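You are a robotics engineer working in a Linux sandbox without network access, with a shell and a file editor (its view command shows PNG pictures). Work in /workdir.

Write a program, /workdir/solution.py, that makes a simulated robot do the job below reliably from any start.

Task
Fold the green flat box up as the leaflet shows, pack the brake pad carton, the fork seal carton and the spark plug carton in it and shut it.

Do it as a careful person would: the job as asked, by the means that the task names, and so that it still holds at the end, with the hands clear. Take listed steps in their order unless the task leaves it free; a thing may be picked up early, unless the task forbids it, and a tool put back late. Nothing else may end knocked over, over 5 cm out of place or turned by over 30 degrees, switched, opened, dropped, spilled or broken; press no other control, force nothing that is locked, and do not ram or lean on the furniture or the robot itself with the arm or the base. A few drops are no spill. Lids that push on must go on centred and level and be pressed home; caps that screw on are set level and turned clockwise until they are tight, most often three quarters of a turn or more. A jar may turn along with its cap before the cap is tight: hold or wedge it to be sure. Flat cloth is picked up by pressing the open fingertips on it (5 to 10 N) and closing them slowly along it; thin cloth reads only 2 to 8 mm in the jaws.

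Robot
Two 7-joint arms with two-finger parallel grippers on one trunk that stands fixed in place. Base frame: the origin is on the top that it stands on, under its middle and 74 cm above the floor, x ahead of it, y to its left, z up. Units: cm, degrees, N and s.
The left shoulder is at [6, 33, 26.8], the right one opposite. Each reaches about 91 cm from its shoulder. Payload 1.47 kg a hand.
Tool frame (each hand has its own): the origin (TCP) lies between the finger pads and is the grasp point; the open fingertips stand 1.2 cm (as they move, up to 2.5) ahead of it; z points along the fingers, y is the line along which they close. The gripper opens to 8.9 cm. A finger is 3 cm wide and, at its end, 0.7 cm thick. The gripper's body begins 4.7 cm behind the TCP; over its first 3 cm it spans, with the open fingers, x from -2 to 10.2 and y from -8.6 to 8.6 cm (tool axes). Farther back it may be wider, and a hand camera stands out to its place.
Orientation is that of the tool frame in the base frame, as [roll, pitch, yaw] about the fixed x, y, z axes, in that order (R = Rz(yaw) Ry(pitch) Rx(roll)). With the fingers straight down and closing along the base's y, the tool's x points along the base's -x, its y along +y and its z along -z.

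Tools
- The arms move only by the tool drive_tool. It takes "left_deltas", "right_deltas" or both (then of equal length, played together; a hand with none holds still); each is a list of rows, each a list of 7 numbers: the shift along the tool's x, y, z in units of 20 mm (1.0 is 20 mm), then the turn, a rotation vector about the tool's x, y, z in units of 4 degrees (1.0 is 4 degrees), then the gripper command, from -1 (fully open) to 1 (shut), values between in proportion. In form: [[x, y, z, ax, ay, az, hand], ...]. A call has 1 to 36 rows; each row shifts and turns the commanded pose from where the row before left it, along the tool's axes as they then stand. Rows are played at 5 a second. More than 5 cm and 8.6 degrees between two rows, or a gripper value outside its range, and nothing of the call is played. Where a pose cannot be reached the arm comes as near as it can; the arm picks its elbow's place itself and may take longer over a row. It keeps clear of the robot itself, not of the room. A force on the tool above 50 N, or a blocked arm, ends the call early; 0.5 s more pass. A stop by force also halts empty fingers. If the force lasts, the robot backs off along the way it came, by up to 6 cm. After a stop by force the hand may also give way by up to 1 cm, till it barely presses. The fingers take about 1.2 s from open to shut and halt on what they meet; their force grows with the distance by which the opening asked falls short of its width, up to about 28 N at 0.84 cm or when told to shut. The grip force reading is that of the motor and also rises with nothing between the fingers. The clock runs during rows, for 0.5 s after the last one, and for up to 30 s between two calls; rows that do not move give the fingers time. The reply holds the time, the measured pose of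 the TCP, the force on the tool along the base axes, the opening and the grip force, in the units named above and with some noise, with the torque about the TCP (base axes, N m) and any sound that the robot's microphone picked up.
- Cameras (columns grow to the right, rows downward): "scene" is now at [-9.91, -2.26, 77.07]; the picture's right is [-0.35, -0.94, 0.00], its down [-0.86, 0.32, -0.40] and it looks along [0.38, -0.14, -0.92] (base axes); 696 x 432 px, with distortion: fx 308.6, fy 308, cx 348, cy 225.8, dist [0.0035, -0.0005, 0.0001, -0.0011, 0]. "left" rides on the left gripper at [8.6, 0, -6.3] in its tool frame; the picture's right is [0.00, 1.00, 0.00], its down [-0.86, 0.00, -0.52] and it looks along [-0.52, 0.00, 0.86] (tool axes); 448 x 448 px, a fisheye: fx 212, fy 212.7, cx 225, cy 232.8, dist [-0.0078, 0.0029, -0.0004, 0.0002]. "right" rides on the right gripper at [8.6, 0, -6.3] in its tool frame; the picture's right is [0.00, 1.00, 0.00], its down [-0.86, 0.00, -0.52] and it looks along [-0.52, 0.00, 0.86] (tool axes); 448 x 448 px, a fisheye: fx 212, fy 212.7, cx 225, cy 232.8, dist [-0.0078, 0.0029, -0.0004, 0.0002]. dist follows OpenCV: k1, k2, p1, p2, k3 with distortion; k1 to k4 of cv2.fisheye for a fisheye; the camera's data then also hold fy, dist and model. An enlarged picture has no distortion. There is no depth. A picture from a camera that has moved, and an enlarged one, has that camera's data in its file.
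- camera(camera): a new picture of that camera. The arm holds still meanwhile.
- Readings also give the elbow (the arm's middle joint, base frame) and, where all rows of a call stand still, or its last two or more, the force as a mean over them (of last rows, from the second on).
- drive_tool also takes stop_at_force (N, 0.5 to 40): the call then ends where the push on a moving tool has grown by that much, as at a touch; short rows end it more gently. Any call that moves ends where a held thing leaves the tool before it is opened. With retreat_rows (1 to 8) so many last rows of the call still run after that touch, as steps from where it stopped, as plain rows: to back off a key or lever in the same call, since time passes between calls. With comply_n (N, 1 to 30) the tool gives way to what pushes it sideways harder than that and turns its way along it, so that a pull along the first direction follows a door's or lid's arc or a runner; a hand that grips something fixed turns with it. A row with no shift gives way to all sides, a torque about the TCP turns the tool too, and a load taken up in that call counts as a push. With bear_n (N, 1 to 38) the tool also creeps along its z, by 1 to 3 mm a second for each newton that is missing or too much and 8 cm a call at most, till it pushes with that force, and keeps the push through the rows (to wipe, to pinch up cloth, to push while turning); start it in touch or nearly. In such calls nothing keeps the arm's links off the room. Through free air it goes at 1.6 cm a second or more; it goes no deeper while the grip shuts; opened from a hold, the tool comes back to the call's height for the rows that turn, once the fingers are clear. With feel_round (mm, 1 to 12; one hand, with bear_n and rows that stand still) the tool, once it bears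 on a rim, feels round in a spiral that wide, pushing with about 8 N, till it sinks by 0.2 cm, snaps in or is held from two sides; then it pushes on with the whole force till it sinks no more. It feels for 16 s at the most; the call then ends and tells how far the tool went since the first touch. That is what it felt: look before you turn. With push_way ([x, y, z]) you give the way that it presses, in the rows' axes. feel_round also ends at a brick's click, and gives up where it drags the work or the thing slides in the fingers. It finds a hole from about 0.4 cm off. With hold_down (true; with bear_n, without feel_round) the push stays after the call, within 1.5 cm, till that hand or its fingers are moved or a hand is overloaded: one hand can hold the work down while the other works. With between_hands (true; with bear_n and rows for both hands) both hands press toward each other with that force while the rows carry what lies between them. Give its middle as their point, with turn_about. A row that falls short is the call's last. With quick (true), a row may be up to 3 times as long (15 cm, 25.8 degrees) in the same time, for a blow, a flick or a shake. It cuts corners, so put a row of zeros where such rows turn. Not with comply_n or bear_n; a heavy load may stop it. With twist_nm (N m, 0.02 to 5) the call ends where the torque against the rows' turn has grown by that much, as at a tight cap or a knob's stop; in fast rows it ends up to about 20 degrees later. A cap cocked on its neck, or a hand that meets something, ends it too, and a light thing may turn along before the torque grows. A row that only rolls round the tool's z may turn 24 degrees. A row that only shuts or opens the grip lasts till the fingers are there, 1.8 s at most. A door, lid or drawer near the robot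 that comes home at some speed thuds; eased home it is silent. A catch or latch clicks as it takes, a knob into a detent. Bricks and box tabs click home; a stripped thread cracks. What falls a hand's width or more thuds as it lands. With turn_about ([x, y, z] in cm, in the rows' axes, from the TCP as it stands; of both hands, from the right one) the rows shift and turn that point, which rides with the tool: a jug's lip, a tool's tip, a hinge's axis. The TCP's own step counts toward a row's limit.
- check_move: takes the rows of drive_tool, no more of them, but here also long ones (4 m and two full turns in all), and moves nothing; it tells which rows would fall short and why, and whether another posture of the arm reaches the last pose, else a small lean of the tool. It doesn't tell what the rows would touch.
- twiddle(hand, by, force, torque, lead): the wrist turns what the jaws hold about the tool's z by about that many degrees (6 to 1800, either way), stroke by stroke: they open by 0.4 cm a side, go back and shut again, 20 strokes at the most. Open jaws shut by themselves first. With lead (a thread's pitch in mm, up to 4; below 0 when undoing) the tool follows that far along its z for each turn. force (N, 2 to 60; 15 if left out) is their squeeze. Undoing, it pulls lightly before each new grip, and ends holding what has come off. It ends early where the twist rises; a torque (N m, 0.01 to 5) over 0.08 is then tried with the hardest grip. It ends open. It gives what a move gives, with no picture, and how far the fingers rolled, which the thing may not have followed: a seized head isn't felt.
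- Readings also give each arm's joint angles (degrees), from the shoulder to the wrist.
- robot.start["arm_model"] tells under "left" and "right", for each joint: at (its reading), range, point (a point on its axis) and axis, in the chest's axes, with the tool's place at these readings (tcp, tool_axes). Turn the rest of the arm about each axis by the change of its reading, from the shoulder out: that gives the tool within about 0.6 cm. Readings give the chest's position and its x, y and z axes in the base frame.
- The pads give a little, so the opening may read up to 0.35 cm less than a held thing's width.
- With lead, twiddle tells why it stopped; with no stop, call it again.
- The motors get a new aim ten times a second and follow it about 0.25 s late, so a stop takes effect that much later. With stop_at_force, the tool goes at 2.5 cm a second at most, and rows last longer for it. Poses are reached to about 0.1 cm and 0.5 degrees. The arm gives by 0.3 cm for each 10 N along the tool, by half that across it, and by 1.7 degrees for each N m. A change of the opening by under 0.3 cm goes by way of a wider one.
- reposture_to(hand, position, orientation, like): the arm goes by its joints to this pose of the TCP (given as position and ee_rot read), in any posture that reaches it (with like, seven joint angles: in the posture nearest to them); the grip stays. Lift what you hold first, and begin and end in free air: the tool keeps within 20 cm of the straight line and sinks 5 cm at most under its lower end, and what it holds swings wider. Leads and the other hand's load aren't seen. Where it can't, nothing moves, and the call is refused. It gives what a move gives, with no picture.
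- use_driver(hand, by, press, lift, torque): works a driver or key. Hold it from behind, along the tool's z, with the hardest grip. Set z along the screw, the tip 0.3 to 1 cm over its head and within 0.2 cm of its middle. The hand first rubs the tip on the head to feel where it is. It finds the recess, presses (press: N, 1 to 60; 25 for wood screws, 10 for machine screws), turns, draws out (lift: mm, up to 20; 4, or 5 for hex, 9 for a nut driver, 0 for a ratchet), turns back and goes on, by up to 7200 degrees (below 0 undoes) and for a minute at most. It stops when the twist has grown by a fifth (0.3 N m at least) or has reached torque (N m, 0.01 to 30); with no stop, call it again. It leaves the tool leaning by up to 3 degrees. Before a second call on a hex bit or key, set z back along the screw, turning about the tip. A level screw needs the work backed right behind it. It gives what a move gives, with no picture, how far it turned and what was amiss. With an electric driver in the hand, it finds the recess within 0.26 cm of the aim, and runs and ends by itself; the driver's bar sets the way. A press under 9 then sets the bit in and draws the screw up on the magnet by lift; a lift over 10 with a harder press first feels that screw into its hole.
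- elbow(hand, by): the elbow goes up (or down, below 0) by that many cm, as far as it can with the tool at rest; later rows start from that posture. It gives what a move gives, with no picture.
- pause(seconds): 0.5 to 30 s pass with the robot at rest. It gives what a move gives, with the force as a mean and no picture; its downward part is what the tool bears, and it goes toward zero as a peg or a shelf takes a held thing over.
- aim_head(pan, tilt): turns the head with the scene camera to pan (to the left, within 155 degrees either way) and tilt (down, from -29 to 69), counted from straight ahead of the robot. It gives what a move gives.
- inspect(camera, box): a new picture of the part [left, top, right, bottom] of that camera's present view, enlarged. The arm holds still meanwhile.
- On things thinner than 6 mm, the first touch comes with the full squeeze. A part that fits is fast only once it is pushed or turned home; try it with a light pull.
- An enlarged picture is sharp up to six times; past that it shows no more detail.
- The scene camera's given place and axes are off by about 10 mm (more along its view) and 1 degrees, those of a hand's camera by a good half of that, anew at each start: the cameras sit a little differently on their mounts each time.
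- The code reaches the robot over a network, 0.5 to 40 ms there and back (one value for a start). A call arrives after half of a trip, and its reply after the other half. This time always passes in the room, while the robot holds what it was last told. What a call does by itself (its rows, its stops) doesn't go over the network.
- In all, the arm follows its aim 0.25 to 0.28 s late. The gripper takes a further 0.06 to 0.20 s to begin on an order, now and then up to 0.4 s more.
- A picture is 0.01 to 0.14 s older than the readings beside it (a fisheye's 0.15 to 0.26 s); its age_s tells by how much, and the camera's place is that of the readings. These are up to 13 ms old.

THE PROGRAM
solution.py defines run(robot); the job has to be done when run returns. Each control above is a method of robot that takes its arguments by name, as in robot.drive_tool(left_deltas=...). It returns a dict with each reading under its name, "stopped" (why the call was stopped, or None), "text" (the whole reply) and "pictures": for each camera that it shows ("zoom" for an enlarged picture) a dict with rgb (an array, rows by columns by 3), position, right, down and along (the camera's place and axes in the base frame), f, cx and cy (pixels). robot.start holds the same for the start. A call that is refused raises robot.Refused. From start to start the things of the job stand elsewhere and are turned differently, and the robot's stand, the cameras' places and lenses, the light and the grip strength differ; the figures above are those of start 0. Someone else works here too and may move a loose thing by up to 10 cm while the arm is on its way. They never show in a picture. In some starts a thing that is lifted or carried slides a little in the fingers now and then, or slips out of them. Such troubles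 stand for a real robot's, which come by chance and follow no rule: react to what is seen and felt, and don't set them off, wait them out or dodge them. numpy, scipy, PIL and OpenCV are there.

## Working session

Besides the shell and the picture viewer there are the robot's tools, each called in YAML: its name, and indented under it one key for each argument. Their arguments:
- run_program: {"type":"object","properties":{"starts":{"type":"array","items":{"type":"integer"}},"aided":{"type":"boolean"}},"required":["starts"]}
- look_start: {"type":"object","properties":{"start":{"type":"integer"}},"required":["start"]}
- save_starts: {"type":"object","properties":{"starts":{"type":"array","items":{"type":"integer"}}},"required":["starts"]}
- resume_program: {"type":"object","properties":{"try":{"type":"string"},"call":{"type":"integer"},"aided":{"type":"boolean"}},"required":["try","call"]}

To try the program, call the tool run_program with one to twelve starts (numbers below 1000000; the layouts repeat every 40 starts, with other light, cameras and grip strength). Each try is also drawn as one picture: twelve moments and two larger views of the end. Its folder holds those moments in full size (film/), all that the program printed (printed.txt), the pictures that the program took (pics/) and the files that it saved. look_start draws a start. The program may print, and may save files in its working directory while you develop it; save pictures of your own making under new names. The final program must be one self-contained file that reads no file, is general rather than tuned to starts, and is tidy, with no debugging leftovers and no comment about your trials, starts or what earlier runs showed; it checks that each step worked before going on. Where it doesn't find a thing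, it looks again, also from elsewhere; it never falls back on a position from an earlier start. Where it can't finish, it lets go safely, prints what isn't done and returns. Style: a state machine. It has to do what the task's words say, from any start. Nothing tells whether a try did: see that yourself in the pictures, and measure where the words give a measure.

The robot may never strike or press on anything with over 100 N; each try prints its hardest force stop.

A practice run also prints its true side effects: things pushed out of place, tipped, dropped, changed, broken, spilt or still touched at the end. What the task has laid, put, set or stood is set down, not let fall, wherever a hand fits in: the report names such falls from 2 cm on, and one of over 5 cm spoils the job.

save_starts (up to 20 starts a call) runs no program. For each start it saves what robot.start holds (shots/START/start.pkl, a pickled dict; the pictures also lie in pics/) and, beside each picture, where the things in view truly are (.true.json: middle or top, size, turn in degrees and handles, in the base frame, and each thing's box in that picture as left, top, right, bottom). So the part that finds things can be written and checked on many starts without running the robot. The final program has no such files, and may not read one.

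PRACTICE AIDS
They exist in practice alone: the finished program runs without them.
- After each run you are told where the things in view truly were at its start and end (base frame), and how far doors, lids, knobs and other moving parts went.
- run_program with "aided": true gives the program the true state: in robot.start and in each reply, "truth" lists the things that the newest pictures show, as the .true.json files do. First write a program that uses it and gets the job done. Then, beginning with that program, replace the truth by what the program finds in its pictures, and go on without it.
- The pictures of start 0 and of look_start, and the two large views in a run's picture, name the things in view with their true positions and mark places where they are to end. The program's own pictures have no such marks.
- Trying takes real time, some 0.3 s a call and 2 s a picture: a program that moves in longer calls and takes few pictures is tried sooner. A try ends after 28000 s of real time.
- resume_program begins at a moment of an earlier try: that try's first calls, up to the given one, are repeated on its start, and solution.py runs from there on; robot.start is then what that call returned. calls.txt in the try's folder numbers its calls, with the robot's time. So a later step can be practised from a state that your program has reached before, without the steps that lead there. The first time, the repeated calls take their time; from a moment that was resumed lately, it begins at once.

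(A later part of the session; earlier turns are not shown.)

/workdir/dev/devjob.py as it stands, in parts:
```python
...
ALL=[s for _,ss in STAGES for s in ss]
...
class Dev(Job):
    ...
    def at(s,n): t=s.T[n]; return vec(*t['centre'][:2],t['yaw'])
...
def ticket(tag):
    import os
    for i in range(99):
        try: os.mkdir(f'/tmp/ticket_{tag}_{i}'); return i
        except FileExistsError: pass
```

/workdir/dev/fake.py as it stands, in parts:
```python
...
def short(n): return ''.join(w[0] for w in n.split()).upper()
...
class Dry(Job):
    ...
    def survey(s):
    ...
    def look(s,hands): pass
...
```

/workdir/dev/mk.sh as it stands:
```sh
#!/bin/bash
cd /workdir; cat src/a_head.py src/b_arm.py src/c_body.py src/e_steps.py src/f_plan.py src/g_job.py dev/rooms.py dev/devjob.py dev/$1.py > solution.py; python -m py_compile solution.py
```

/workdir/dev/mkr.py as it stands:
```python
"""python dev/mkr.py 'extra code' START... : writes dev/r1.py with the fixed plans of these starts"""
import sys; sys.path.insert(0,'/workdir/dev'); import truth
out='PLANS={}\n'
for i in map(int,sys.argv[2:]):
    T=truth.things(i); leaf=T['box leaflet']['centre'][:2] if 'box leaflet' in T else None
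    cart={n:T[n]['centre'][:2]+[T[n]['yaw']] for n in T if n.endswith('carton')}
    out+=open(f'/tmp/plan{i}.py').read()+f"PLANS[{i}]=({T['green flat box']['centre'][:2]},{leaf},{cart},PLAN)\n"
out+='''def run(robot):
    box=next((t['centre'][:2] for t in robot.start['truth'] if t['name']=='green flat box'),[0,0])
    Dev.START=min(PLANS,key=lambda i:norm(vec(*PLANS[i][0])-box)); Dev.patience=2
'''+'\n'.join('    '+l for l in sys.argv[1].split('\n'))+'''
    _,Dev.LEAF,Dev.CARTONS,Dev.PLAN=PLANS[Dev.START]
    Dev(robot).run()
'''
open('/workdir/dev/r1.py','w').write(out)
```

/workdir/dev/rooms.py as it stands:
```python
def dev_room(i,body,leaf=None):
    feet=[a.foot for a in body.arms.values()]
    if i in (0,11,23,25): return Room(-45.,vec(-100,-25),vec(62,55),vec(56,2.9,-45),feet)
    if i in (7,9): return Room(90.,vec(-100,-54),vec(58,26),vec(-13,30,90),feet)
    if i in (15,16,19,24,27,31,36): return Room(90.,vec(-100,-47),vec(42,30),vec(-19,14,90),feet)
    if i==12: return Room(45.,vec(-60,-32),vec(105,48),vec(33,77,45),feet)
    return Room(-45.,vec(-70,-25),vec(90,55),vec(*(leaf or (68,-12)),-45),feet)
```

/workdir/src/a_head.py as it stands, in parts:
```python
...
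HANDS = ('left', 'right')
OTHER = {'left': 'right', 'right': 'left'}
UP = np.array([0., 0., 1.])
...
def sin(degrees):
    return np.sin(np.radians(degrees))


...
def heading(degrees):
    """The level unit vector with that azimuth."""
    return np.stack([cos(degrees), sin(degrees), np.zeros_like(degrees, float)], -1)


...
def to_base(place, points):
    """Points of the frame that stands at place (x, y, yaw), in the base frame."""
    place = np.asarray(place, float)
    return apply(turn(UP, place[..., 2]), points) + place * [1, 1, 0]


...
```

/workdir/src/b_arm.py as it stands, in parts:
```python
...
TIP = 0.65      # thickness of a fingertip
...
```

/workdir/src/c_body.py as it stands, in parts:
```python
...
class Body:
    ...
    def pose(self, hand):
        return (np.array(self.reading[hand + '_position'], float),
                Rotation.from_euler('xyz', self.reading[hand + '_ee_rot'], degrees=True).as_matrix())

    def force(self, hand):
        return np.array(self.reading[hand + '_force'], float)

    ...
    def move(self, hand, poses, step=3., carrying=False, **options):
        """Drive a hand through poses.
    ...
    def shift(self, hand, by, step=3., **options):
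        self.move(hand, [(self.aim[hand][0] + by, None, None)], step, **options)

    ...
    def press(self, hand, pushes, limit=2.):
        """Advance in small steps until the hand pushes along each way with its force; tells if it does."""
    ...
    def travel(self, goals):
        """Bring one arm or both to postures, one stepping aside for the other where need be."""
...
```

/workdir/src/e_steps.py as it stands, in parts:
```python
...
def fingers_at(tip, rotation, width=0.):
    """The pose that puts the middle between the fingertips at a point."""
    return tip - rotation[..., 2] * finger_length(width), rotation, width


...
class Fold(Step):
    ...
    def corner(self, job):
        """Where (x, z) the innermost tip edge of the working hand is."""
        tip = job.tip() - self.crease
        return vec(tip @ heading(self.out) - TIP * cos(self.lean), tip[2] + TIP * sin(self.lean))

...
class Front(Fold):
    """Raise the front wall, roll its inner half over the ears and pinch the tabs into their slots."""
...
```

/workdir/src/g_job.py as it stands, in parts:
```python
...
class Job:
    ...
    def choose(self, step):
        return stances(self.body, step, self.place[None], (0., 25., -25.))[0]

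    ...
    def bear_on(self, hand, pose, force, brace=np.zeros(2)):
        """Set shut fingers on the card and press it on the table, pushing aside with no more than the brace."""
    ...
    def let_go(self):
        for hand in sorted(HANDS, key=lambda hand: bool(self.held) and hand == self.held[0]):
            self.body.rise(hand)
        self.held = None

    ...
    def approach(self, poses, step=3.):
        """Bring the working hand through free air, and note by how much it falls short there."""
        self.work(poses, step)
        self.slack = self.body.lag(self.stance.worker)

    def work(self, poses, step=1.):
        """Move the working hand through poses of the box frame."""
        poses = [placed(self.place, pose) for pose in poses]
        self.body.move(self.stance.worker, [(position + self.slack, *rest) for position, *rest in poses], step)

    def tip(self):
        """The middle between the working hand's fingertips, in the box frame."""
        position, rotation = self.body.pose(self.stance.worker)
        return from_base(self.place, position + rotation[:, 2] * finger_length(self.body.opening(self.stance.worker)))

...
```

```bash
cd /workdir; export OMP_NUM_THREADS=1 OPENBLAS_NUM_THREADS=1
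cat > dev/b2.py <<'EOF'
def trial(self,job,mode,F,lean=0):
    body, hand, variant = job.body, job.stance.worker, job.stance.variant
    job.place=job.at('green flat box'); inward = -heading(self.out + job.place[2]); z0=1.3*sin(max(lean,0))
    def st():
        t=job.tip()-self.crease; job.place=job.at('green flat box')
        return f"x{t@heading(self.out)-TIP-self.length:+.2f} z{t[2]:.2f} F{-body.force(hand)@inward:4.1f},{body.force(hand)[2]:4.1f} a{job.T['green flat box '+self.name]['now']:4.1f}|"
    job.approach([self.pose(variant, self.length + 1.2, 0.5+z0, lean)])
    job.work([self.pose(variant, self.length + 1.2, -0.2+z0, lean)], 0.15)
    body.press(hand, [(-UP, 3)])
    body.shift(hand, 1.2 * inward, 0.4)
    ok=body.press(hand, [(-UP, 3), (inward, F)], 1.6); o=st()
    p,R=body.aim[hand]; H=self.length*sin(8)
    if mode=='slow': body.shift(hand,(H+0.1)*UP+0.08*inward,0.08)
    elif mode=='fast': body.shift(hand,(H+0.1)*UP+0.08*inward,0.3)
    elif mode=='still':
        body.move(hand,[(p,None,None)]*3,bear_n=F,push_way=(inward@R).tolist()); o+=st()
        body.move(hand,[(p+UP*z,None,None) for z in np.linspace(0,H+0.1,4)],bear_n=F,push_way=(inward@R).tolist())
    else:
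        n=3 if mode=='bear3' else 8
        body.move(hand,[(p+UP*z,None,None) for z in np.r_[[0]*n,np.linspace(0,H+0.1,4)[1:]]],bear_n=F,push_way=(inward@R).tolist())
    o+=st(); print(f'{short(self.name)} {mode:5s} F{F} l{lean} {int(ok)}',o)
    body.shift(hand,-(self.length+1.5-self.corner(job)[0])*inward)
def run(robot):
    j=Dev(robot); Dev.MAXTIME=700; Dev.START=0; Dev.PLAN=[1]; j.survey()
    m=ticket('b2')%3; n=('LS','LLW','RS')[m]
    step=next(x for x in ALL if short(x.name)==n)
    def hold():
        j.let_go(); j.place=j.at('green flat box'); j.stance=st=j.choose(step); holder=OTHER[st.worker]
        j.body.travel({holder:st.hold_posture,st.worker:st.posture}); j.look(HANDS)
        j.bear_on(holder,fingers_at(to_base(j.place,step.hold),st.hold),step.weight,-step.brace*heading(j.place[2]+step.away)); j.held=holder,step.hold; j.slack=np.zeros(3)
    hold()
    for mode,F,lean in [(mode,F,0) for F in (7,11) for mode in ('slow','fast','bear3','bear8','still')]*2+[('slow',9,l) for l in (-4,3,-4,3)]:
        try: trial(step,j,mode,F,lean)
        except Trouble as e: print('trouble',str(e)[:60]); hold()
    j.let_go()
EOF
dev/mk.sh b2
```

```text
(no output)
```

run_program:
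  starts: [0,40,80]
  aided: true

```text
start 0: the program ran to its end; ended at 265 s after 254 calls; force stops 0; side effects: none; picture: runs/048_start0/film.png
truly, at the start (base frame, cm): green flat box middle [25.7, -28.0, 0.2], turned -58.0 degrees; brake pad carton middle [20.3, -5.2, 1.1], turned -177.0 degrees; green flat box inside top [25.8, -27.9, 0.3], turned -58.0 degrees; fork seal carton middle [21.6, 7.3, 1.0], turned 25.0 degrees; spark plug carton middle [7.7, -10.0, 1.2], turned -66.0 degrees; box leaflet middle [56.0, 2.9, 13.3], turned -45.0 degrees; green flat box left lid wing middle [37.5, -7.4, 0.2], turned to 0.0 degrees (shut 90.0, open 0.0); green flat box lid middle [43.1, -17.0, 0.2], turned to 0.0 degrees (shut 90.0, open 0.0); green flat box left back ear middle [28.1, -12.2, 0.2], turned to 0.0 degrees (shut 90.0, open 0.0); green flat box lid flap middle [51.2, -11.8, 0.2], turned to 0.0 degrees (shut 90.0, open 0.0); green flat box back wall middle [34.6, -22.3, 0.2], turned to -0.0 degrees (shut 90.0, open 0.0); green flat box right side middle [32.1, -38.2, 0.2], turned to 0.0 degrees (shut 90.0, open 0.0); green flat box right back ear middle [41.0, -32.5, 0.2], turned to 0.0 degrees (shut 90.0, open 0.0); green flat box right lid wing middle [49.3, -26.1, 0.2], turned to 0.0 degrees (shut 90.0, open 0.0); green flat box left side middle [19.2, -17.8, 0.2], turned to 0.0 degrees (shut 90.0, open 0.0); green flat box right front ear middle [23.0, -43.9, 0.2], turned to -0.0 degrees (shut 90.0, open 0.0)
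truly, at the end (base frame, cm): green flat box middle [25.7, -27.6, 0.2], turned -54.0 degrees; brake pad carton middle [20.3, -5.2, 1.1], turned -177.0 degrees; green flat box inside top [25.8, -27.5, 0.3], turned -54.0 degrees; fork seal carton middle [21.6, 7.3, 1.0], turned 25.0 degrees; spark plug carton middle [7.7, -10.0, 1.2], turned -66.0 degrees; green flat box right side middle [32.7, -37.4, 0.2], turned to 0.5 degrees (shut 90.0, open 0.0); green flat box left side middle [18.6, -17.8, 0.2], turned to 0.1 degrees (shut 90.0, open 0.0); green flat box front wall middle [17.1, -33.8, 0.2], turned to 0.0 degrees (shut 90.0, open 0.0); green flat box back wall middle [34.3, -21.4, 0.2], turned to 0.0 degrees (shut 90.0, open 0.0); green flat box right back ear middle [41.2, -31.2, 0.2], turned to 0.0 degrees (shut 90.0, open 0.0); green flat box right front ear middle [24.0, -43.7, 0.2], turned to -0.0 degrees (shut 90.0, open 0.0); green flat box wall top middle [14.9, -35.4, 0.2], turned to -0.0 degrees (shut 90.0, open 0.0); green flat box left back ear middle [27.2, -11.7, 0.2], turned to 0.1 degrees (shut 90.0, open 0.0); green flat box left front ear middle [9.9, -24.1, 0.2], turned to -0.0 degrees (shut 90.0, open 0.0); green flat box inner wall middle [12.7, -36.9, 0.2], turned to -0.0 degrees (shut 90.0, open 0.0); green flat box lid middle [42.4, -15.6, 0.2], turned to -0.0 degrees (shut 90.0, open 0.0)
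truly, parts that move: green flat box left lid wing turns from 90 (shut) to 0 (open) degrees: 0 at the start, 0 to 0 on the way, 0 at the end; green flat box lid turns from 90 (shut) to 0 (open) degrees: 0 at the start, 0 to 0 on the way, -0 at the end; green flat box left back ear turns from 90 (shut) to 0 (open) degrees: 0 at the start, 0 to 0.1 on the way, 0.1 at the end; green flat box lid flap turns from 90 (shut) to 0 (open) degrees: 0 at the start, 0 to 0 on the way, 0 at the end; green flat box back wall turns from 90 (shut) to 0 (open) degrees: -0 at the start, -0 to -0 on the way, 0 at the end; green flat box right side turns from 90 (shut) to 0 (open) degrees: 0 at the start, 0 to 9.1 on the way, 0.5 at the end; green flat box right back ear turns from 90 (shut) to 0 (open) degrees: 0 at the start, 0 to 0 on the way, 0 at the end; green flat box right lid wing turns from 90 (shut) to 0 (open) degrees: 0 at the start, 0 to 0 on the way, 0 at the end
RS slow  F7 l0 1 x-0.11 z-0.02 F 7.1, 2.6 a 0.0|x-0.19 z0.64 F 9.0,-1.5 a 7.9|
RS fast  F7 l0 1 x-0.10 z0.00 F 8.5, 2.0 a 0.2|x-0.18 z0.62 F 8.5,-1.6 a 7.9|
RS bear3 F7 l0 1 x-0.09 z-0.02 F 8.0, 2.3 a 0.4|x-0.14 z0.65 F 7.2,-1.5 a 8.2|
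RS bear8 F7 l0 1 x-0.07 z0.00 F 7.0, 2.3 a 0.1|x-0.14 z0.61 F 5.8,-1.2 a 7.7|
RS still F7 l0 1 x-0.08 z0.00 F 7.7, 1.4 a 0.4|x-0.09 z0.00 F 7.7, 2.2 a 0.4|x-0.14 z0.64 F 6.6,-1.8 a 8.1|
RS slow  F11 l0 1 x-0.19 z0.01 F11.1, 1.5 a 0.3|x-0.30 z0.69 F10.0,-1.4 a 8.7|
RS fast  F11 l0 1 x-0.11 z0.01 F12.7, 3.0 a 0.4|x-0.24 z0.55 F12.2,-1.0 a 7.3|
RS bear3 F11 l0 1 x-0.10 z-0.01 F11.2, 1.5 a 0.0|x-0.20 z0.62 F10.5,-1.3 a 7.7|
RS bear8 F11 l0 1 x-0.29 z0.00 F11.8, 2.5 a 0.2|x-0.18 z0.62 F10.2,-1.3 a 8.0|
RS still F11 l0 1 x-0.09 z0.01 F12.0, 2.7 a 0.4|x-0.10 z0.01 F10.7, 2.9 a 0.4|x-0.15 z0.63 F 9.9,-0.2 a 8.0|
RS slow  F7 l0 1 x-0.05 z-0.01 F 6.7, 2.0 a 0.3|x-0.10 z0.57 F 8.3,-0.7 a 7.0|
RS fast  F7 l0 1 x-0.05 z-0.01 F 7.5, 4.6 a 0.4|x-0.20 z0.68 F 8.0,-1.4 a 8.6|
RS bear3 F7 l0 1 x-0.05 z-0.02 F 6.5, 1.9 a 0.4|x-0.18 z0.66 F 6.4,-1.9 a 8.2|
RS bear8 F7 l0 1 x-0.11 z-0.01 F 6.7, 3.2 a 0.2|x-0.14 z0.57 F 6.9,-1.4 a 7.2|
RS still F7 l0 1 x-0.08 z-0.01 F 6.7, 4.5 a 0.3|x-0.11 z-0.01 F 6.0, 2.5 a 0.3|x-0.17 z0.60 F 5.8,-2.4 a 7.6|
RS slow  F11 l0 1 x-0.19 z0.02 F10.2, 2.1 a 0.3|x-0.25 z0.57 F11.3,-1.4 a 7.2|
RS fast  F11 l0 1 x-0.09 z0.00 F12.1, 2.3 a 0.6|x-0.27 z0.64 F12.4,-0.1 a 8.6|
RS bear3 F11 l0 1 x-0.12 z-0.01 F 9.3, 3.4 a 0.5|x-0.21 z0.62 F10.2,-1.8 a 8.1|
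RS bear8 F11 l0 1 x-0.18 z-0.02 F10.0, 1.7 a 0.4|x-0.26 z0.66 F10.3,-0.8 a 8.4|
RS still F11 l0 1 x-0.11 z-0.01 F10.7, 1.9 a 0.2|x-0.12 z-0.01 F 9.9, 3.1 a 0.2|x-0.23 z0.59 F10.1,-0.7 a 7.6|
RS slow  F9 l-4 1 x-0.04 z0.01 F 8.0, 1.6 a 0.4|x-0.15 z0.75 F10.8,-1.0 a 9.1|
RS slow  F9 l3 1 x-0.15 z-0.00 F 8.0, 2.7 a 0.2|x-0.21 z0.62 F 8.6,-1.2 a 7.6|
RS slow  F9 l-4 1 x-0.09 z0.01 F 7.3, 4.0 a 0.3|x-0.15 z0.66 F 8.4,-1.7 a 8.1|
RS slow  F9 l3 1 x-0.09 z0.03 F 9.7, 1.7 a 0.4|x-0.24 z0.65 F10.1,-0.9 a 8.4|

start 40: the program ran to its end; ended at 263 s after 256 calls; force stops 0; side effects: none; picture: runs/048_start40/film.png
truly, at the start (base frame, cm): green flat box middle [25.7, -28.0, 0.2], turned -58.0 degrees; brake pad carton middle [20.3, -5.2, 1.1], turned -177.0 degrees; green flat box inside top [25.8, -27.9, 0.3], turned -58.0 degrees; fork seal carton middle [21.6, 7.3, 1.0], turned 25.0 degrees; spark plug carton middle [7.7, -10.0, 1.2], turned -66.0 degrees; green flat box right side middle [32.1, -38.2, 0.2], turned to 0.0 degrees (shut 90.0, open 0.0); green flat box right front ear middle [23.0, -43.9, 0.2], turned to -0.0 degrees (shut 90.0, open 0.0); box leaflet middle [56.0, 2.9, 13.3], turned -45.0 degrees; green flat box left lid wing middle [37.5, -7.4, 0.2], turned to 0.0 degrees (shut 90.0, open 0.0); green flat box right back ear middle [41.0, -32.5, 0.2], turned to 0.0 degrees (shut 90.0, open 0.0); green flat box front wall middle [16.7, -33.6, 0.2], turned to -0.0 degrees (shut 90.0, open 0.0); green flat box left back ear middle [28.1, -12.2, 0.2], turned to 0.0 degrees (shut 90.0, open 0.0); green flat box lid middle [43.1, -17.0, 0.2], turned to 0.0 degrees (shut 90.0, open 0.0); green flat box wall top middle [14.4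, -35.1, 0.2], turned to -0.0 degrees (shut 90.0, open 0.0); green flat box lid flap middle [51.2, -11.8, 0.2], turned to 0.0 degrees (shut 90.0, open 0.0); green flat box inner wall middle [12.1, -36.5, 0.2], turned to 0.0 degrees (shut 90.0, open 0.0)
truly, at the end (base frame, cm): green flat box middle [25.6, -28.0, 0.2], turned -58.0 degrees; brake pad carton middle [20.3, -5.2, 1.1], turned -177.0 degrees; green flat box inside top [25.8, -27.9, 0.3], turned -58.0 degrees; fork seal carton middle [21.6, 7.3, 1.0], turned 25.0 degrees; spark plug carton middle [7.7, -10.0, 1.2], turned -66.0 degrees; green flat box left side middle [19.2, -17.7, 0.2], turned to 0.3 degrees (shut 90.0, open 0.0); green flat box right side middle [32.0, -38.2, 0.2], turned to 0.1 degrees (shut 90.0, open 0.0); green flat box front wall middle [16.6, -33.5, 0.2], turned to 0.0 degrees (shut 90.0, open 0.0); green flat box back wall middle [34.6, -22.4, 0.2], turned to 0.0 degrees (shut 90.0, open 0.0); green flat box left back ear middle [28.2, -12.2, 0.2], turned to 0.0 degrees (shut 90.0, open 0.0); green flat box left front ear middle [10.1, -23.4, 0.2], turned to -0.0 degrees (shut 90.0, open 0.0); green flat box wall top middle [14.3, -35.0, 0.2], turned to -0.0 degrees (shut 90.0, open 0.0); green flat box right front ear middle [22.8, -43.9, 0.2], turned to -0.0 degrees (shut 90.0, open 0.0); green flat box right back ear middle [40.9, -32.6, 0.2], turned to 0.1 degrees (shut 90.0, open 0.0); green flat box inner wall middle [12.0, -36.4, 0.2], turned to -0.0 degrees (shut 90.0, open 0.0); green flat box lid middle [43.1, -17.1, 0.2], turned to -0.0 degrees (shut 90.0, open 0.0)
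truly, parts that move: green flat box right side turns from 90 (shut) to 0 (open) degrees: 0 at the start, 0 to 0.1 on the way, 0.1 at the end; green flat box right front ear turns from 90 (shut) to 0 (open) degrees: -0 at the start, -0 to -0 on the way, -0 at the end; green flat box left lid wing turns from 90 (shut) to 0 (open) degrees: 0 at the start, 0 to 0 on the way, 0 at the end; green flat box right back ear turns from 90 (shut) to 0 (open) degrees: 0 at the start, 0 to 0.1 on the way, 0.1 at the end; green flat box front wall turns from 90 (shut) to 0 (open) degrees: -0 at the start, -0 to -0 on the way, 0 at the end; green flat box left back ear turns from 90 (shut) to 0 (open) degrees: 0 at the start, 0 to 0 on the way, 0 at the end; green flat box lid turns from 90 (shut) to 0 (open) degrees: 0 at the start, 0 to 0 on the way, -0 at the end; green flat box wall top turns from 90 (shut) to 0 (open) degrees: -0 at the start, -0 to -0 on the way, -0 at the end
LS slow  F7 l0 1 x-0.00 z-0.02 F 7.5, 3.3 a-0.0|x-0.18 z0.45 F 7.4,-0.9 a 5.5|
LS fast  F7 l0 1 x-0.11 z-0.02 F 6.5, 4.7 a 0.4|x-0.15 z0.40 F 5.3,-1.0 a 5.4|
LS bear3 F7 l0 1 x-0.11 z-0.01 F 5.4, 3.6 a 0.5|x-0.15 z0.38 F 7.2,-1.1 a 5.3|
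LS bear8 F7 l0 1 x-0.06 z-0.01 F 5.4, 3.8 a 0.7|x-0.13 z0.46 F 5.6,-2.0 a 6.0|
LS still F7 l0 1 x-0.10 z-0.02 F 6.0, 3.4 a 0.8|x-0.09 z-0.02 F 6.9, 2.8 a 0.7|x-0.14 z0.54 F 5.5,-1.8 a 6.8|
LS slow  F11 l0 1 x-0.16 z-0.01 F11.9, 3.5 a 0.5|x-0.22 z0.49 F 9.8,-1.7 a 6.5|
LS fast  F11 l0 1 x-0.10 z-0.02 F11.7, 4.3 a 0.2|x-0.15 z0.52 F 8.5,-1.4 a 6.8|
LS bear3 F11 l0 1 x-0.14 z-0.03 F11.6, 3.8 a-0.0|x-0.19 z0.54 F10.4,-1.6 a 6.5|
LS bear8 F11 l0 1 x-0.15 z-0.03 F11.0, 4.0 a 0.6|x-0.18 z0.53 F 8.5,-1.9 a 7.1|
LS still F11 l0 1 x-0.12 z0.00 F10.0, 2.7 a 0.6|x-0.14 z0.00 F10.6, 3.4 a 0.6|x-0.17 z0.54 F 8.7,-1.5 a 7.1|
LS slow  F7 l0 1 x-0.12 z0.01 F 7.7, 4.6 a 0.3|x-0.14 z0.58 F 4.6,-1.8 a 7.3|
LS fast  F7 l0 1 x-0.10 z0.01 F 8.0, 3.5 a 0.2|x-0.14 z0.48 F 6.5,-0.8 a 6.0|
LS bear3 F7 l0 1 x-0.08 z-0.01 F 6.9, 1.4 a 0.3|x-0.13 z0.55 F 5.1,-2.2 a 6.8|
LS bear8 F7 l0 1 x-0.06 z-0.01 F 6.7, 4.4 a 0.5|x-0.11 z0.54 F 4.2,-1.8 a 6.7|
LS still F7 l0 1 x-0.13 z-0.02 F 7.2, 2.9 a 0.4|x-0.12 z-0.02 F 6.1, 3.1 a 0.4|x-0.12 z0.53 F 5.6,-1.8 a 6.9|
LS slow  F11 l0 1 x-0.16 z0.00 F10.5, 3.2 a 0.4|x-0.24 z0.50 F 9.8,-0.6 a 6.3|
LS fast  F11 l0 1 x-0.10 z-0.01 F12.1, 3.7 a 0.0|x-0.20 z0.57 F11.0,-1.8 a 6.7|
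LS bear3 F11 l0 1 x-0.10 z-0.03 F10.7, 4.1 a 0.0|x-0.17 z0.47 F 9.5,-0.8 a 5.7|
LS bear8 F11 l0 1 x-0.11 z-0.01 F11.2, 3.8 a 0.4|x-0.17 z0.51 F 9.5,-0.8 a 6.7|
LS still F11 l0 1 x-0.11 z-0.01 F11.0, 4.1 a 0.6|x-0.11 z-0.01 F10.7, 3.6 a 0.6|x-0.18 z0.47 F 9.8,-1.2 a 6.3|
LS slow  F9 l-4 1 x-0.07 z0.02 F 8.6, 4.5 a 0.6|x-0.11 z0.41 F 6.1,-2.1 a 5.5|
LS slow  F9 l3 1 x-0.11 z0.01 F 7.7, 3.4 a 0.3|x-0.12 z0.58 F 3.8,-1.8 a 6.9|
LS slow  F9 l-4 1 x-0.08 z0.01 F 8.0, 4.3 a 0.2|x-0.11 z0.58 F 6.4,-1.7 a 6.7|
LS slow  F9 l3 1 x-0.09 z0.01 F 9.3, 4.0 a 0.1|x-0.13 z0.57 F 6.2,-1.4 a 6.9|

start 80: the program ran to its end; ended at 249 s after 239 calls; force stops 0; side effects: none; picture: runs/048_start80/film.png
truly, at the start (base frame, cm): green flat box middle [25.7, -28.0, 0.2], turned -58.0 degrees; brake pad carton middle [20.3, -5.2, 1.1], turned -177.0 degrees; green flat box inside top [25.8, -27.9, 0.3], turned -58.0 degrees; fork seal carton middle [21.6, 7.3, 1.0], turned 25.0 degrees; spark plug carton middle [7.7, -10.0, 1.2], turned -66.0 degrees; green flat box right side middle [32.1, -38.2, 0.2], turned to 0.0 degrees (shut 90.0, open 0.0); green flat box right back ear middle [41.0, -32.5, 0.2], turned to 0.0 degrees (shut 90.0, open 0.0); box leaflet middle [56.0, 2.9, 13.3], turned -45.0 degrees; green flat box left lid wing middle [37.5, -7.4, 0.2], turned to 0.0 degrees (shut 90.0, open 0.0); green flat box right front ear middle [23.0, -43.9, 0.2], turned to -0.0 degrees (shut 90.0, open 0.0); green flat box right lid wing middle [49.3, -26.1, 0.2], turned to 0.0 degrees (shut 90.0, open 0.0); green flat box left back ear middle [28.1, -12.2, 0.2], turned to 0.0 degrees (shut 90.0, open 0.0); green flat box lid middle [43.1, -17.0, 0.2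], turned to 0.0 degrees (shut 90.0, open 0.0); green flat box lid flap middle [51.2, -11.8, 0.2], turned to 0.0 degrees (shut 90.0, open 0.0); green flat box back wall middle [34.6, -22.3, 0.2], turned to -0.0 degrees (shut 90.0, open 0.0); green flat box front wall middle [16.7, -33.6, 0.2], turned to -0.0 degrees (shut 90.0, open 0.0)
truly, at the end (base frame, cm): green flat box middle [25.6, -27.9, 0.2], turned -58.0 degrees; brake pad carton middle [20.3, -5.2, 1.1], turned -177.0 degrees; green flat box inside top [25.7, -27.8, 0.3], turned -58.0 degrees; fork seal carton middle [21.6, 7.3, 1.0], turned 25.0 degrees; spark plug carton middle [7.7, -10.0, 1.2], turned -66.0 degrees; green flat box lid middle [43.1, -17.0, 0.2], turned to 0.0 degrees (shut 90.0, open 0.0); green flat box left lid wing middle [37.5, -7.4, 0.2], turned to 0.7 degrees (shut 90.0, open 0.0); green flat box right lid wing middle [49.2, -26.2, 0.2], turned to 0.2 degrees (shut 90.0, open 0.0); green flat box lid flap middle [51.2, -11.9, 0.2], turned to 0.1 degrees (shut 90.0, open 0.0); green flat box back wall middle [34.5, -22.3, 0.2], turned to -0.0 degrees (shut 90.0, open 0.0); green flat box left back ear middle [28.1, -12.1, 0.2], turned to -0.0 degrees (shut 90.0, open 0.0); green flat box right back ear middle [40.9, -32.5, 0.2], turned to 0.0 degrees (shut 90.0, open 0.0); box leaflet middle [56.0, 2.9, 13.3], turned -45.0 degrees; green flat box left side middle [19.2, -17.7, 0.2], turned to -0.0 degrees (shut 90.0, open 0.0); green flat box right side middle [32.0, -38.1, 0.2], turned to 0.0 degrees (shut 90.0, open 0.0); green flat box front wall middle [16.6, -33.5, 0.2], turned to 0.0 degrees (shut 90.0, open 0.0)
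truly, parts that move: green flat box right side turns from 90 (shut) to 0 (open) degrees: 0 at the start, 0 to 0 on the way, 0 at the end; green flat box right back ear turns from 90 (shut) to 0 (open) degrees: 0 at the start, 0 to 0 on the way, 0 at the end; green flat box left lid wing turns from 90 (shut) to 0 (open) degrees: 0 at the start, 0 to 7.5 on the way, 0.7 at the end; green flat box right front ear turns from 90 (shut) to 0 (open) degrees: -0 at the start, -0 to -0 on the way, -0 at the end; green flat box right lid wing turns from 90 (shut) to 0 (open) degrees: 0 at the start, 0 to 0.2 on the way, 0.2 at the end; green flat box left back ear turns from 90 (shut) to 0 (open) degrees: 0 at the start, 0 to 0 on the way, -0 at the end; green flat box lid turns from 90 (shut) to 0 (open) degrees: 0 at the start, 0 to 0 on the way, 0 at the end; green flat box lid flap turns from 90 (shut) to 0 (open) degrees: 0 at the start, 0 to 0.1 on the way, 0.1 at the end
LLW slow  F7 l0 1 x+0.03 z-0.02 F 6.0, 4.0 a 0.0|x+0.03 z0.37 F 3.2,-2.5 a 5.4|
LLW fast  F7 l0 1 x+0.06 z-0.01 F 5.8, 4.7 a 0.7|x+0.01 z0.34 F 4.1,-0.9 a 5.7|
LLW bear3 F7 l0 1 x+0.02 z-0.02 F 7.9, 4.5 a 0.6|x+0.01 z0.34 F 4.6,-1.9 a 5.6|
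LLW bear8 F7 l0 1 x+0.03 z-0.03 F 5.3, 3.8 a 0.9|x-0.00 z0.32 F 5.0,-2.2 a 6.0|
LLW still F7 l0 1 x+0.03 z-0.03 F 5.9, 2.8 a 1.0|x+0.02 z-0.01 F 7.1, 3.1 a 1.0|x+0.02 z0.38 F 4.7,-1.8 a 6.3|
LLW slow  F11 l0 1 x+0.01 z0.00 F 9.8, 4.0 a 0.7|x-0.02 z0.40 F 8.6,-1.2 a 6.5|
LLW fast  F11 l0 1 x-0.03 z-0.01 F11.6, 3.3 a 0.4|x-0.03 z0.32 F10.2,-0.8 a 5.2|
LLW bear3 F11 l0 1 x-0.05 z0.00 F 9.9, 2.2 a 0.4|x-0.10 z0.49 F10.5,-0.4 a 7.4|
LLW bear8 F11 l0 1 x-0.05 z-0.02 F10.6, 2.2 a 0.7|x-0.10 z0.46 F 9.5,-0.9 a 7.5|
LLW still F11 l0 1 x-0.01 z-0.01 F 9.5, 3.8 a 0.5|x-0.04 z-0.01 F11.8, 5.2 a 0.5|x-0.07 z0.32 F 7.1,-1.6 a 5.3|
LLW slow  F7 l0 1 x-0.00 z-0.02 F 6.2, 2.7 a 0.9|x-0.00 z0.26 F 5.4,-1.8 a 5.0|
LLW fast  F7 l0 1 x-0.02 z-0.01 F 8.1, 4.3 a 0.6|x-0.04 z0.27 F 6.7,-1.7 a 4.8|
LLW bear3 F7 l0 1 x+0.00 z0.00 F 5.6, 4.1 a 0.6|x-0.01 z0.38 F 4.8,-1.2 a 5.9|
LLW bear8 F7 l0 1 x+0.03 z0.01 F 6.3, 4.1 a 0.8|x-0.02 z0.32 F 5.0,-2.1 a 5.3|
LLW still F7 l0 1 x-0.00 z-0.02 F 7.7, 4.6 a 0.9|x-0.02 z-0.02 F 7.2, 4.5 a 0.9|x+0.01 z0.34 F 4.3,-2.0 a 5.4|
LLW slow  F11 l0 1 x-0.04 z-0.01 F 9.7, 3.8 a 0.8|x-0.15 z0.38 F 9.7,-1.6 a 6.4|
LLW fast  F11 l0 1 x-0.07 z-0.02 F10.9, 4.4 a 0.2|x-0.07 z0.35 F 7.5,-1.3 a 5.7|
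LLW bear3 F11 l0 1 x-0.07 z-0.01 F12.6, 4.1 a 0.5|x-0.10 z0.36 F 9.0,-1.6 a 6.0|
LLW bear8 F11 l0 1 x-0.08 z0.01 F10.7, 3.3 a 0.8|x-0.14 z0.44 F 8.9,-1.0 a 7.2|
LLW still F11 l0 1 x-0.10 z-0.02 F 9.4, 3.5 a 0.5|x-0.11 z-0.02 F11.8, 2.4 a 0.5|x-0.11 z0.36 F 8.7,-0.9 a 6.0|
LLW slow  F9 l-4 1 x-0.05 z0.01 F 8.7, 3.7 a 0.9|x-0.07 z0.37 F 6.1,-2.2 a 6.1|
LLW slow  F9 l3 1 x-0.10 z-0.00 F 9.7, 4.0 a 0.4|x-0.14 z0.34 F 8.1,-1.3 a 5.1|
LLW slow  F9 l-4 1 x-0.07 z0.02 F 8.4, 3.1 a 0.6|x-0.08 z0.34 F 7.0,-0.3 a 5.4|
LLW slow  F9 l3 1 x-0.10 z0.02 F 9.4, 4.3 a 0.4|x-0.10 z0.35 F 5.7,-1.1 a 5.2|
```

```bash
cd /workdir; export OMP_NUM_THREADS=1 OPENBLAS_NUM_THREADS=1
cat > /tmp/x1.py <<'EOF'
def trial(self,job,mode,F,rate,H=1.1):
    body, hand, variant = job.body, job.stance.worker, job.stance.variant
    job.place=job.at('green flat box'); inward = -heading(self.out + job.place[2])
    def st():
        t=job.tip()-self.crease; job.place=job.at('green flat box')
        return f"x{t@heading(self.out)-TIP-self.length:+.2f} z{t[2]:.2f} F{-body.force(hand)@inward:4.1f},{body.force(hand)[2]:4.1f} a"+','.join(f"{job.T['green flat box '+n]['now']:.1f}" for n in ('front wall','wall top','inner wall'))+'|'
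    job.approach([self.pose(variant, self.length + 1.2, 0.5, 0)])
    job.work([self.pose(variant, self.length + 1.2, -0.2, 0)], 0.15)
    body.press(hand, [(-UP, 3)])
    body.shift(hand, 1.2 * inward, 0.4)
    ok=body.press(hand, [(-UP, 3), (inward, F)], 1.6); o=st()
    p,R=body.aim[hand]
    if mode=='plain': body.shift(hand,H*UP+0.08*inward,rate)
    elif mode=='bear': body.move(hand,[(p+UP*z,None,None) for z in np.r_[[0]*3,np.arange(rate,H+0.01,rate)]],bear_n=F,push_way=(inward@R).tolist())
    elif mode=='arc': body.move(hand,[(p+UP*z+inward*z*z/20,None,None) for z in np.r_[[0]*3,np.arange(rate,H+0.01,rate)]],bear_n=F,push_way=(inward@R).tolist())
    o+=st(); print(f'{mode:5s} F{F} r{rate} {int(ok)}',o)
    body.shift(hand,-(self.length+1.5-self.corner(job)[0])*inward)
def bite(self, job):
    for a in [(m,F,r) for F in (8,11) for r in (0.55,0.27,0.1) for m in ('plain','bear')]+[('arc',8,0.55,1.7),('arc',10,0.55,2.2),('arc',10,0.55,5)]: trial(self,job,*a)
    raise SystemExit('end')
Front.bite=bite
Dev.DONE='RS RS LS LFE RFE LBE RBE'.split()
EOF
python dev/mkr.py "$(cat /tmp/x1.py)" 8; dev/mk.sh r1
```

```text
(no output)
```

resume_program:
  try: "047_start8"
  call: 213
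  aided: true

```text
start 8: the program crashed; ended at 542 s after 180 calls; force stops 1, the hardest at 50 N; side effects: order box is still touched; picture: runs/049_start8/film.png
truly, at the start (base frame, cm): green flat box middle [45.3, -57.2, 0.2], turned -42.0 degrees; brake pad carton middle [38.1, -23.2, 1.1], turned 88.0 degrees; green flat box inside top [45.4, -57.1, 0.3], turned -42.0 degrees; fork seal carton middle [49.4, -25.4, 1.0], turned -25.0 degrees; spark plug carton middle [31.3, -40.5, 1.2], turned 74.0 degrees; green flat box inner wall middle [34.6, -69.1, 0.2], turned to 0.0 degrees (shut 90.0, open 0.0); green flat box left front ear middle [29.2, -57.1, 0.2], turned to -0.0 degrees (shut 90.0, open 0.0); green flat box wall top middle [36.4, -67.1, 0.2], turned to -0.0 degrees (shut 90.0, open 0.0); green flat box front wall middle [38.2, -65.1, 0.2], turned to -0.0 degrees (shut 90.0, open 0.0); box leaflet middle [75.3, -17.6, 13.3], turned -45.0 degrees; green flat box left lid wing middle [51.1, -34.3, 0.2], turned to 0.0 degrees (shut 90.0, open 0.0); green flat box left side middle [36.3, -49.1, 0.2], turned to 0.0 degrees (shut 90.0, open 0.0); green flat box right front ear middle [47.0, -73.3, 0.2], turned to -0.0 degrees (shut 90.0, open 0.0); green flat box left back ear middle [43.4, -41.3, 0.2], turned to 0.0 degrees (shut 90.0, open 0.0); green flat box lid flap middle [65.6, -34.8, 0.2], turned to 0.0 degrees (shut 90.0, open 0.0)
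truly, at the end (base frame, cm): green flat box middle [36.7, -25.1, 0.2], turned -141.0 degrees; brake pad carton middle [33.2, 15.2, 1.1], turned 86.0 degrees; green flat box inside top [36.8, -25.2, 0.3], turned -141.0 degrees; fork seal carton middle [44.9, 3.2, 1.0], turned 153.0 degrees; spark plug carton middle [20.9, 3.0, 1.2], turned 74.0 degrees; green flat box inner wall middle [26.7, -12.6, 0.2], turned to -0.1 degrees (shut 90.0, open 0.0); green flat box back wall middle [43.3, -33.3, 0.2], turned to 0.1 degrees (shut 90.0, open 0.0); green flat box wall top middle [28.4, -14.7, 0.2], turned to -0.2 degrees (shut 90.0, open 0.0); green flat box right back ear middle [36.1, -36.0, 2.8], turned to 82.0 degrees (shut 90.0, open 0.0); green flat box right side middle [28.9, -31.2, 2.6], turned to 84.1 degrees (shut 90.0, open 0.0); green flat box left side middle [46.1, -17.6, 0.5], turned to 9.4 degrees (shut 90.0, open 0.0); green flat box front wall middle [30.1, -16.8, 0.2], turned to 0.2 degrees (shut 90.0, open 0.0); green flat box right front ear middle [26.1, -23.0, 2.8], turned to 82.1 degrees (shut 90.0, open 0.0); green flat box left back ear middle [52.6, -25.8, 0.6], turned to 0.2 degrees (shut 90.0, open 0.0); green flat box left front ear middle [39.4, -9.2, 0.6], turned to 0.2 degrees (shut 90.0, open 0.0); green flat box lid middle [49.5, -41.2, 0.2], turned to -0.0 degrees (shut 90.0, open 0.0)
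truly, parts that move: green flat box inner wall turns from 90 (shut) to 0 (open) degrees: 0 at the start, -0.1 to 5.3 on the way, -0.1 at the end; green flat box left front ear turns from 90 (shut) to 0 (open) degrees: -0 at the start, -0 to 0.3 on the way, 0.2 at the end; green flat box wall top turns from 90 (shut) to 0 (open) degrees: -0 at the start, -0.2 to 5.9 on the way, -0.2 at the end; green flat box front wall turns from 90 (shut) to 0 (open) degrees: -0 at the start, -0 to 7.8 on the way, 0.2 at the end; green flat box left lid wing turns from 90 (shut) to 0 (open) degrees: 0 at the start, 0 to 0 on the way, 0 at the end; green flat box left side turns from 90 (shut) to 0 (open) degrees: 0 at the start, 0 to 32.3 on the way, 9.4 at the end; green flat box right front ear turns from 90 (shut) to 0 (open) degrees: -0 at the start, -17.2 to 142.4 on the way, 82.1 at the end; green flat box left back ear turns from 90 (shut) to 0 (open) degrees: 0 at the start, 0 to 0.6 on the way, 0.2 at the end
t336 #3 == clear_way front wall [ 36.3 -42.2 -82. ]
   weight [-1.1  0.8 -1.4]
t358 #18 == slide front wall [ 36.3 -42.2 -82. ]
t373 #25 == fold front wall [  35.8  -24.1 -142. ]
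plain F8 r0.55 1 x-0.00 z0.00 F 7.1, 4.6 a0.0,0.2,-0.0|x-0.09 z0.84 F 6.0, 0.9 a3.0,2.1,1.8|
bear  F8 r0.55 1 x-0.01 z-0.01 F 6.5, 3.8 a0.7,1.2,1.3|x-0.12 z0.91 F 4.9, 0.8 a4.6,2.7,2.3|
plain F8 r0.27 1 x-0.04 z-0.01 F 6.5, 4.2 a0.2,1.0,1.1|x-0.19 z0.97 F 6.3, 0.9 a4.5,2.7,2.2|
bear  F8 r0.27 1 x-0.07 z0.00 F 7.0, 3.1 a0.3,1.0,1.1|x-0.20 z0.89 F 6.0, 0.0 a4.3,2.4,2.0|
plain F8 r0.1 1 x-0.02 z-0.02 F 8.9, 4.1 a0.2,1.1,1.2|x-0.33 z1.00 F 5.9, 0.4 a4.5,3.0,2.6|
bear  F8 r0.1 1 x+0.00 z-0.01 F 8.3, 3.2 a0.2,1.0,1.1|x-0.10 z1.00 F 7.7, 0.1 a4.5,2.8,2.3|
plain F11 r0.55 1 x-0.40 z0.00 F12.3, 1.8 a0.3,1.0,0.9|x-0.24 z1.01 F 9.1, 0.5 a4.2,3.1,2.6|
bear  F11 r0.55 1 x-0.07 z-0.02 F 9.8, 1.7 a0.4,1.0,1.1|x-0.32 z1.05 F 7.6, 0.9 a4.5,3.1,2.6|
plain F11 r0.27 1 x-0.03 z0.00 F10.8, 4.2 a0.1,0.9,1.0|x-0.14 z1.04 F 8.0,-0.1 a4.2,3.0,2.5|
bear  F11 r0.27 1 x-0.06 z-0.03 F11.0, 3.8 a0.4,1.0,1.1|x-0.27 z0.98 F 7.6, 0.2 a4.1,3.3,2.8|
plain F11 r0.1 1 x-0.13 z-0.01 F11.8, 2.7 a0.2,0.9,1.0|x-0.30 z0.98 F10.6, 0.8 a3.8,3.4,3.0|
bear  F11 r0.1 1 x-0.04 z-0.01 F10.7, 4.1 a0.6,1.1,1.1|x-0.34 z1.05 F 9.5, 0.9 a4.4,3.6,3.1|
arc   F8 r0.55 1 x-0.06 z0.00 F 8.3, 2.3 a0.1,1.0,1.1|x-0.23 z1.55 F 6.2,-0.1 a6.2,4.2,3.6|
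arc   F10 r0.55 1 x-0.17 z-0.01 F 9.9, 2.5 a-0.0,0.7,0.8|x-0.35 z2.16 F 6.7, 0.3 a7.8,5.9,5.3|
arc   F10 r0.55 1 x-0.05 z-0.01 F10.4, 2.3 a0.1,0.4,0.5|x-1.52 z4.75 F-0.6, 1.2 a0.2,-0.2,-0.1|
end
```

```bash
cd /workdir; grep -n -A8 "== fold right front ear" runs/047_start48/printed.txt | cut -c1-190; sed -n 1,16p runs/047_start48/printed.txt | cut -c1-170; ls runs/047_start48/film; sed -n 255,278p runs/047_start48/calls.txt | tr '\n' ';'
```

```text
54:t340 #255 == fold right front ear [ 36.21 -42.47 -82.  ]
55-  held     t362 r tip[ 6.48 -6.02  1.62] F[ 3. -7. -1.] H[-3.  4. 10.] w0.0 | [40.0, -38.5, 0.2] -84 t0 IW=1 LS=82 RBE=-6 RFE=29 RS=94 WT=1
56-  left     t364 r tip[  7.71 -10.91   8.96] F[ 0.4 -0.2 -0.2] H[-2.  4. 10.] w0.0 | [39.9, -38.6, 0.2] -84 t0 IW=1 LS=82 RBE=-6 RFE=13 RS=84 WT=1
57-t364 #272 == fold right back ear [ 36.2 -42.5 -83. ]
58-t372 #277 == fold right back ear [ 39.8 -38.5 -84. ]
59-  held     t388 r tip[6.59 6.34 1.59] F[-1.4 -0.7 -0.4] H[-2. -1. 10.] w0.0 | [39.8, -38.5, 0.2] -83 t0 IW=1 LS=82 RBE=142 RFE=13 RS=82 WT=1
60-  left     t390 r tip[ 7.81 11.28  9.27] F[ 0.7 -0.7  0.2] H[-3.  1. 10.] w0.0 | [39.8, -38.5, 0.2] -83 t0 IW=1 LS=82 RBE=82 RFE=13 RS=82 WT=1
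61-t390 #289 == slide left front ear [ 39.8 -38.5 -84. ]
62-t407 #298 == fold left front ear [  36.4  -24.  -142. ]
t0 #0 == clear_way right side [ 45.3 -57.2 -42. ]
   weight [0.7 0.9 0.1]
t24 #14 == clear_way right side [ 45.3 -57.2 -42. ]
   weight [-0.2  0.   0.4]
t44 #27 == clear_way right side [ 45.3 -57.2 -42. ]
   weight [ 0.3 -0.9 -1.2]
t69 #41 == slide right side [ 45.3 -57.2 -42. ]
t83 #53 == slide right side [ 39.  -45.8 -43. ]
t95 #66 == fold right side [ 37.1 -43.2 -43. ]
  in       t113 r tip[15.06  0.04  0.27] F[2.5 0.5 2.9] H[-5.  1. 13.] w0.01 | [37.2, -43.5, 0.2] -43 t0 
  let go   t119 r tip[17.49 -0.02  0.19] F[ 0.2  0.3 -0.6] H[-4.  3. 14.] w0.01 | [37.2, -43.5, 0.2] -43 t0 
  felt 55 0.0 t124 r tip[12.63  0.11  2.79] F[-0.1  0.1  0.9] H[-5.  1. 13.] w0.01 | [37.2, -43.5, 0.2] -43 t0 
  in       t130 r tip[15.4   0.01  0.07] F[2.9 0.6 0.3] H[-5.  1. 13.] w0.01 | [37.2, -43.5, 0.2] -43 t0 RS=1
  edge     t133 r tip[15.18 -0.04  0.15] F[9.1 0.2 1. ] H[-5.  1. 13.] w0.01 | [37.1, -43.5, 0.2] -43 t0 RS=2
  prised   t137 r tip[ 7.71 -0.03  2.23] F[ 0.2 -0.5  0.1] H[-5.  1. 13.] w0.01 | [37.1, -43.5, 0.2] -43 t0 
  let go   t139 r tip[17.68 -0.07  2.39] F[-0.3  0.2  0.6] H[-5.  1. 12.] w0.01 | [37.1, -43.5, 0.2] -43 t0 
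00_0s.png
01_40s.png
02_68s.png
03_101s.png
04_140s.png
05_195s.png
06_246s.png
07_337s.png
08_470s.png
09_614s.png
10_683s.png
11_763s.png
255 339.6 s drive_tool;256 341.7 s drive_tool;257 343.5 s reposture_to;258 345.7 s reposture_to;259 345.7 s camera;260 345.7 s camera;261 347.2 s drive_tool;262 348.9 s drive_tool;263 349.7 s drive_tool;264 350.6 s drive_tool;265 351.3 s drive_tool;266 352.1 s drive_tool;267 352.8 s drive_tool;268 353.5 s drive_tool;269 354.8 s drive_tool;270 357.6 s drive_tool;271 362.1 s pause;272 364.0 s drive_tool;273 365.9 s drive_tool;274 367.8 s reposture_to;275 371.6 s reposture_to;276 371.6 s camera;277 371.6 s camera;278 373.4 s reposture_to;
```

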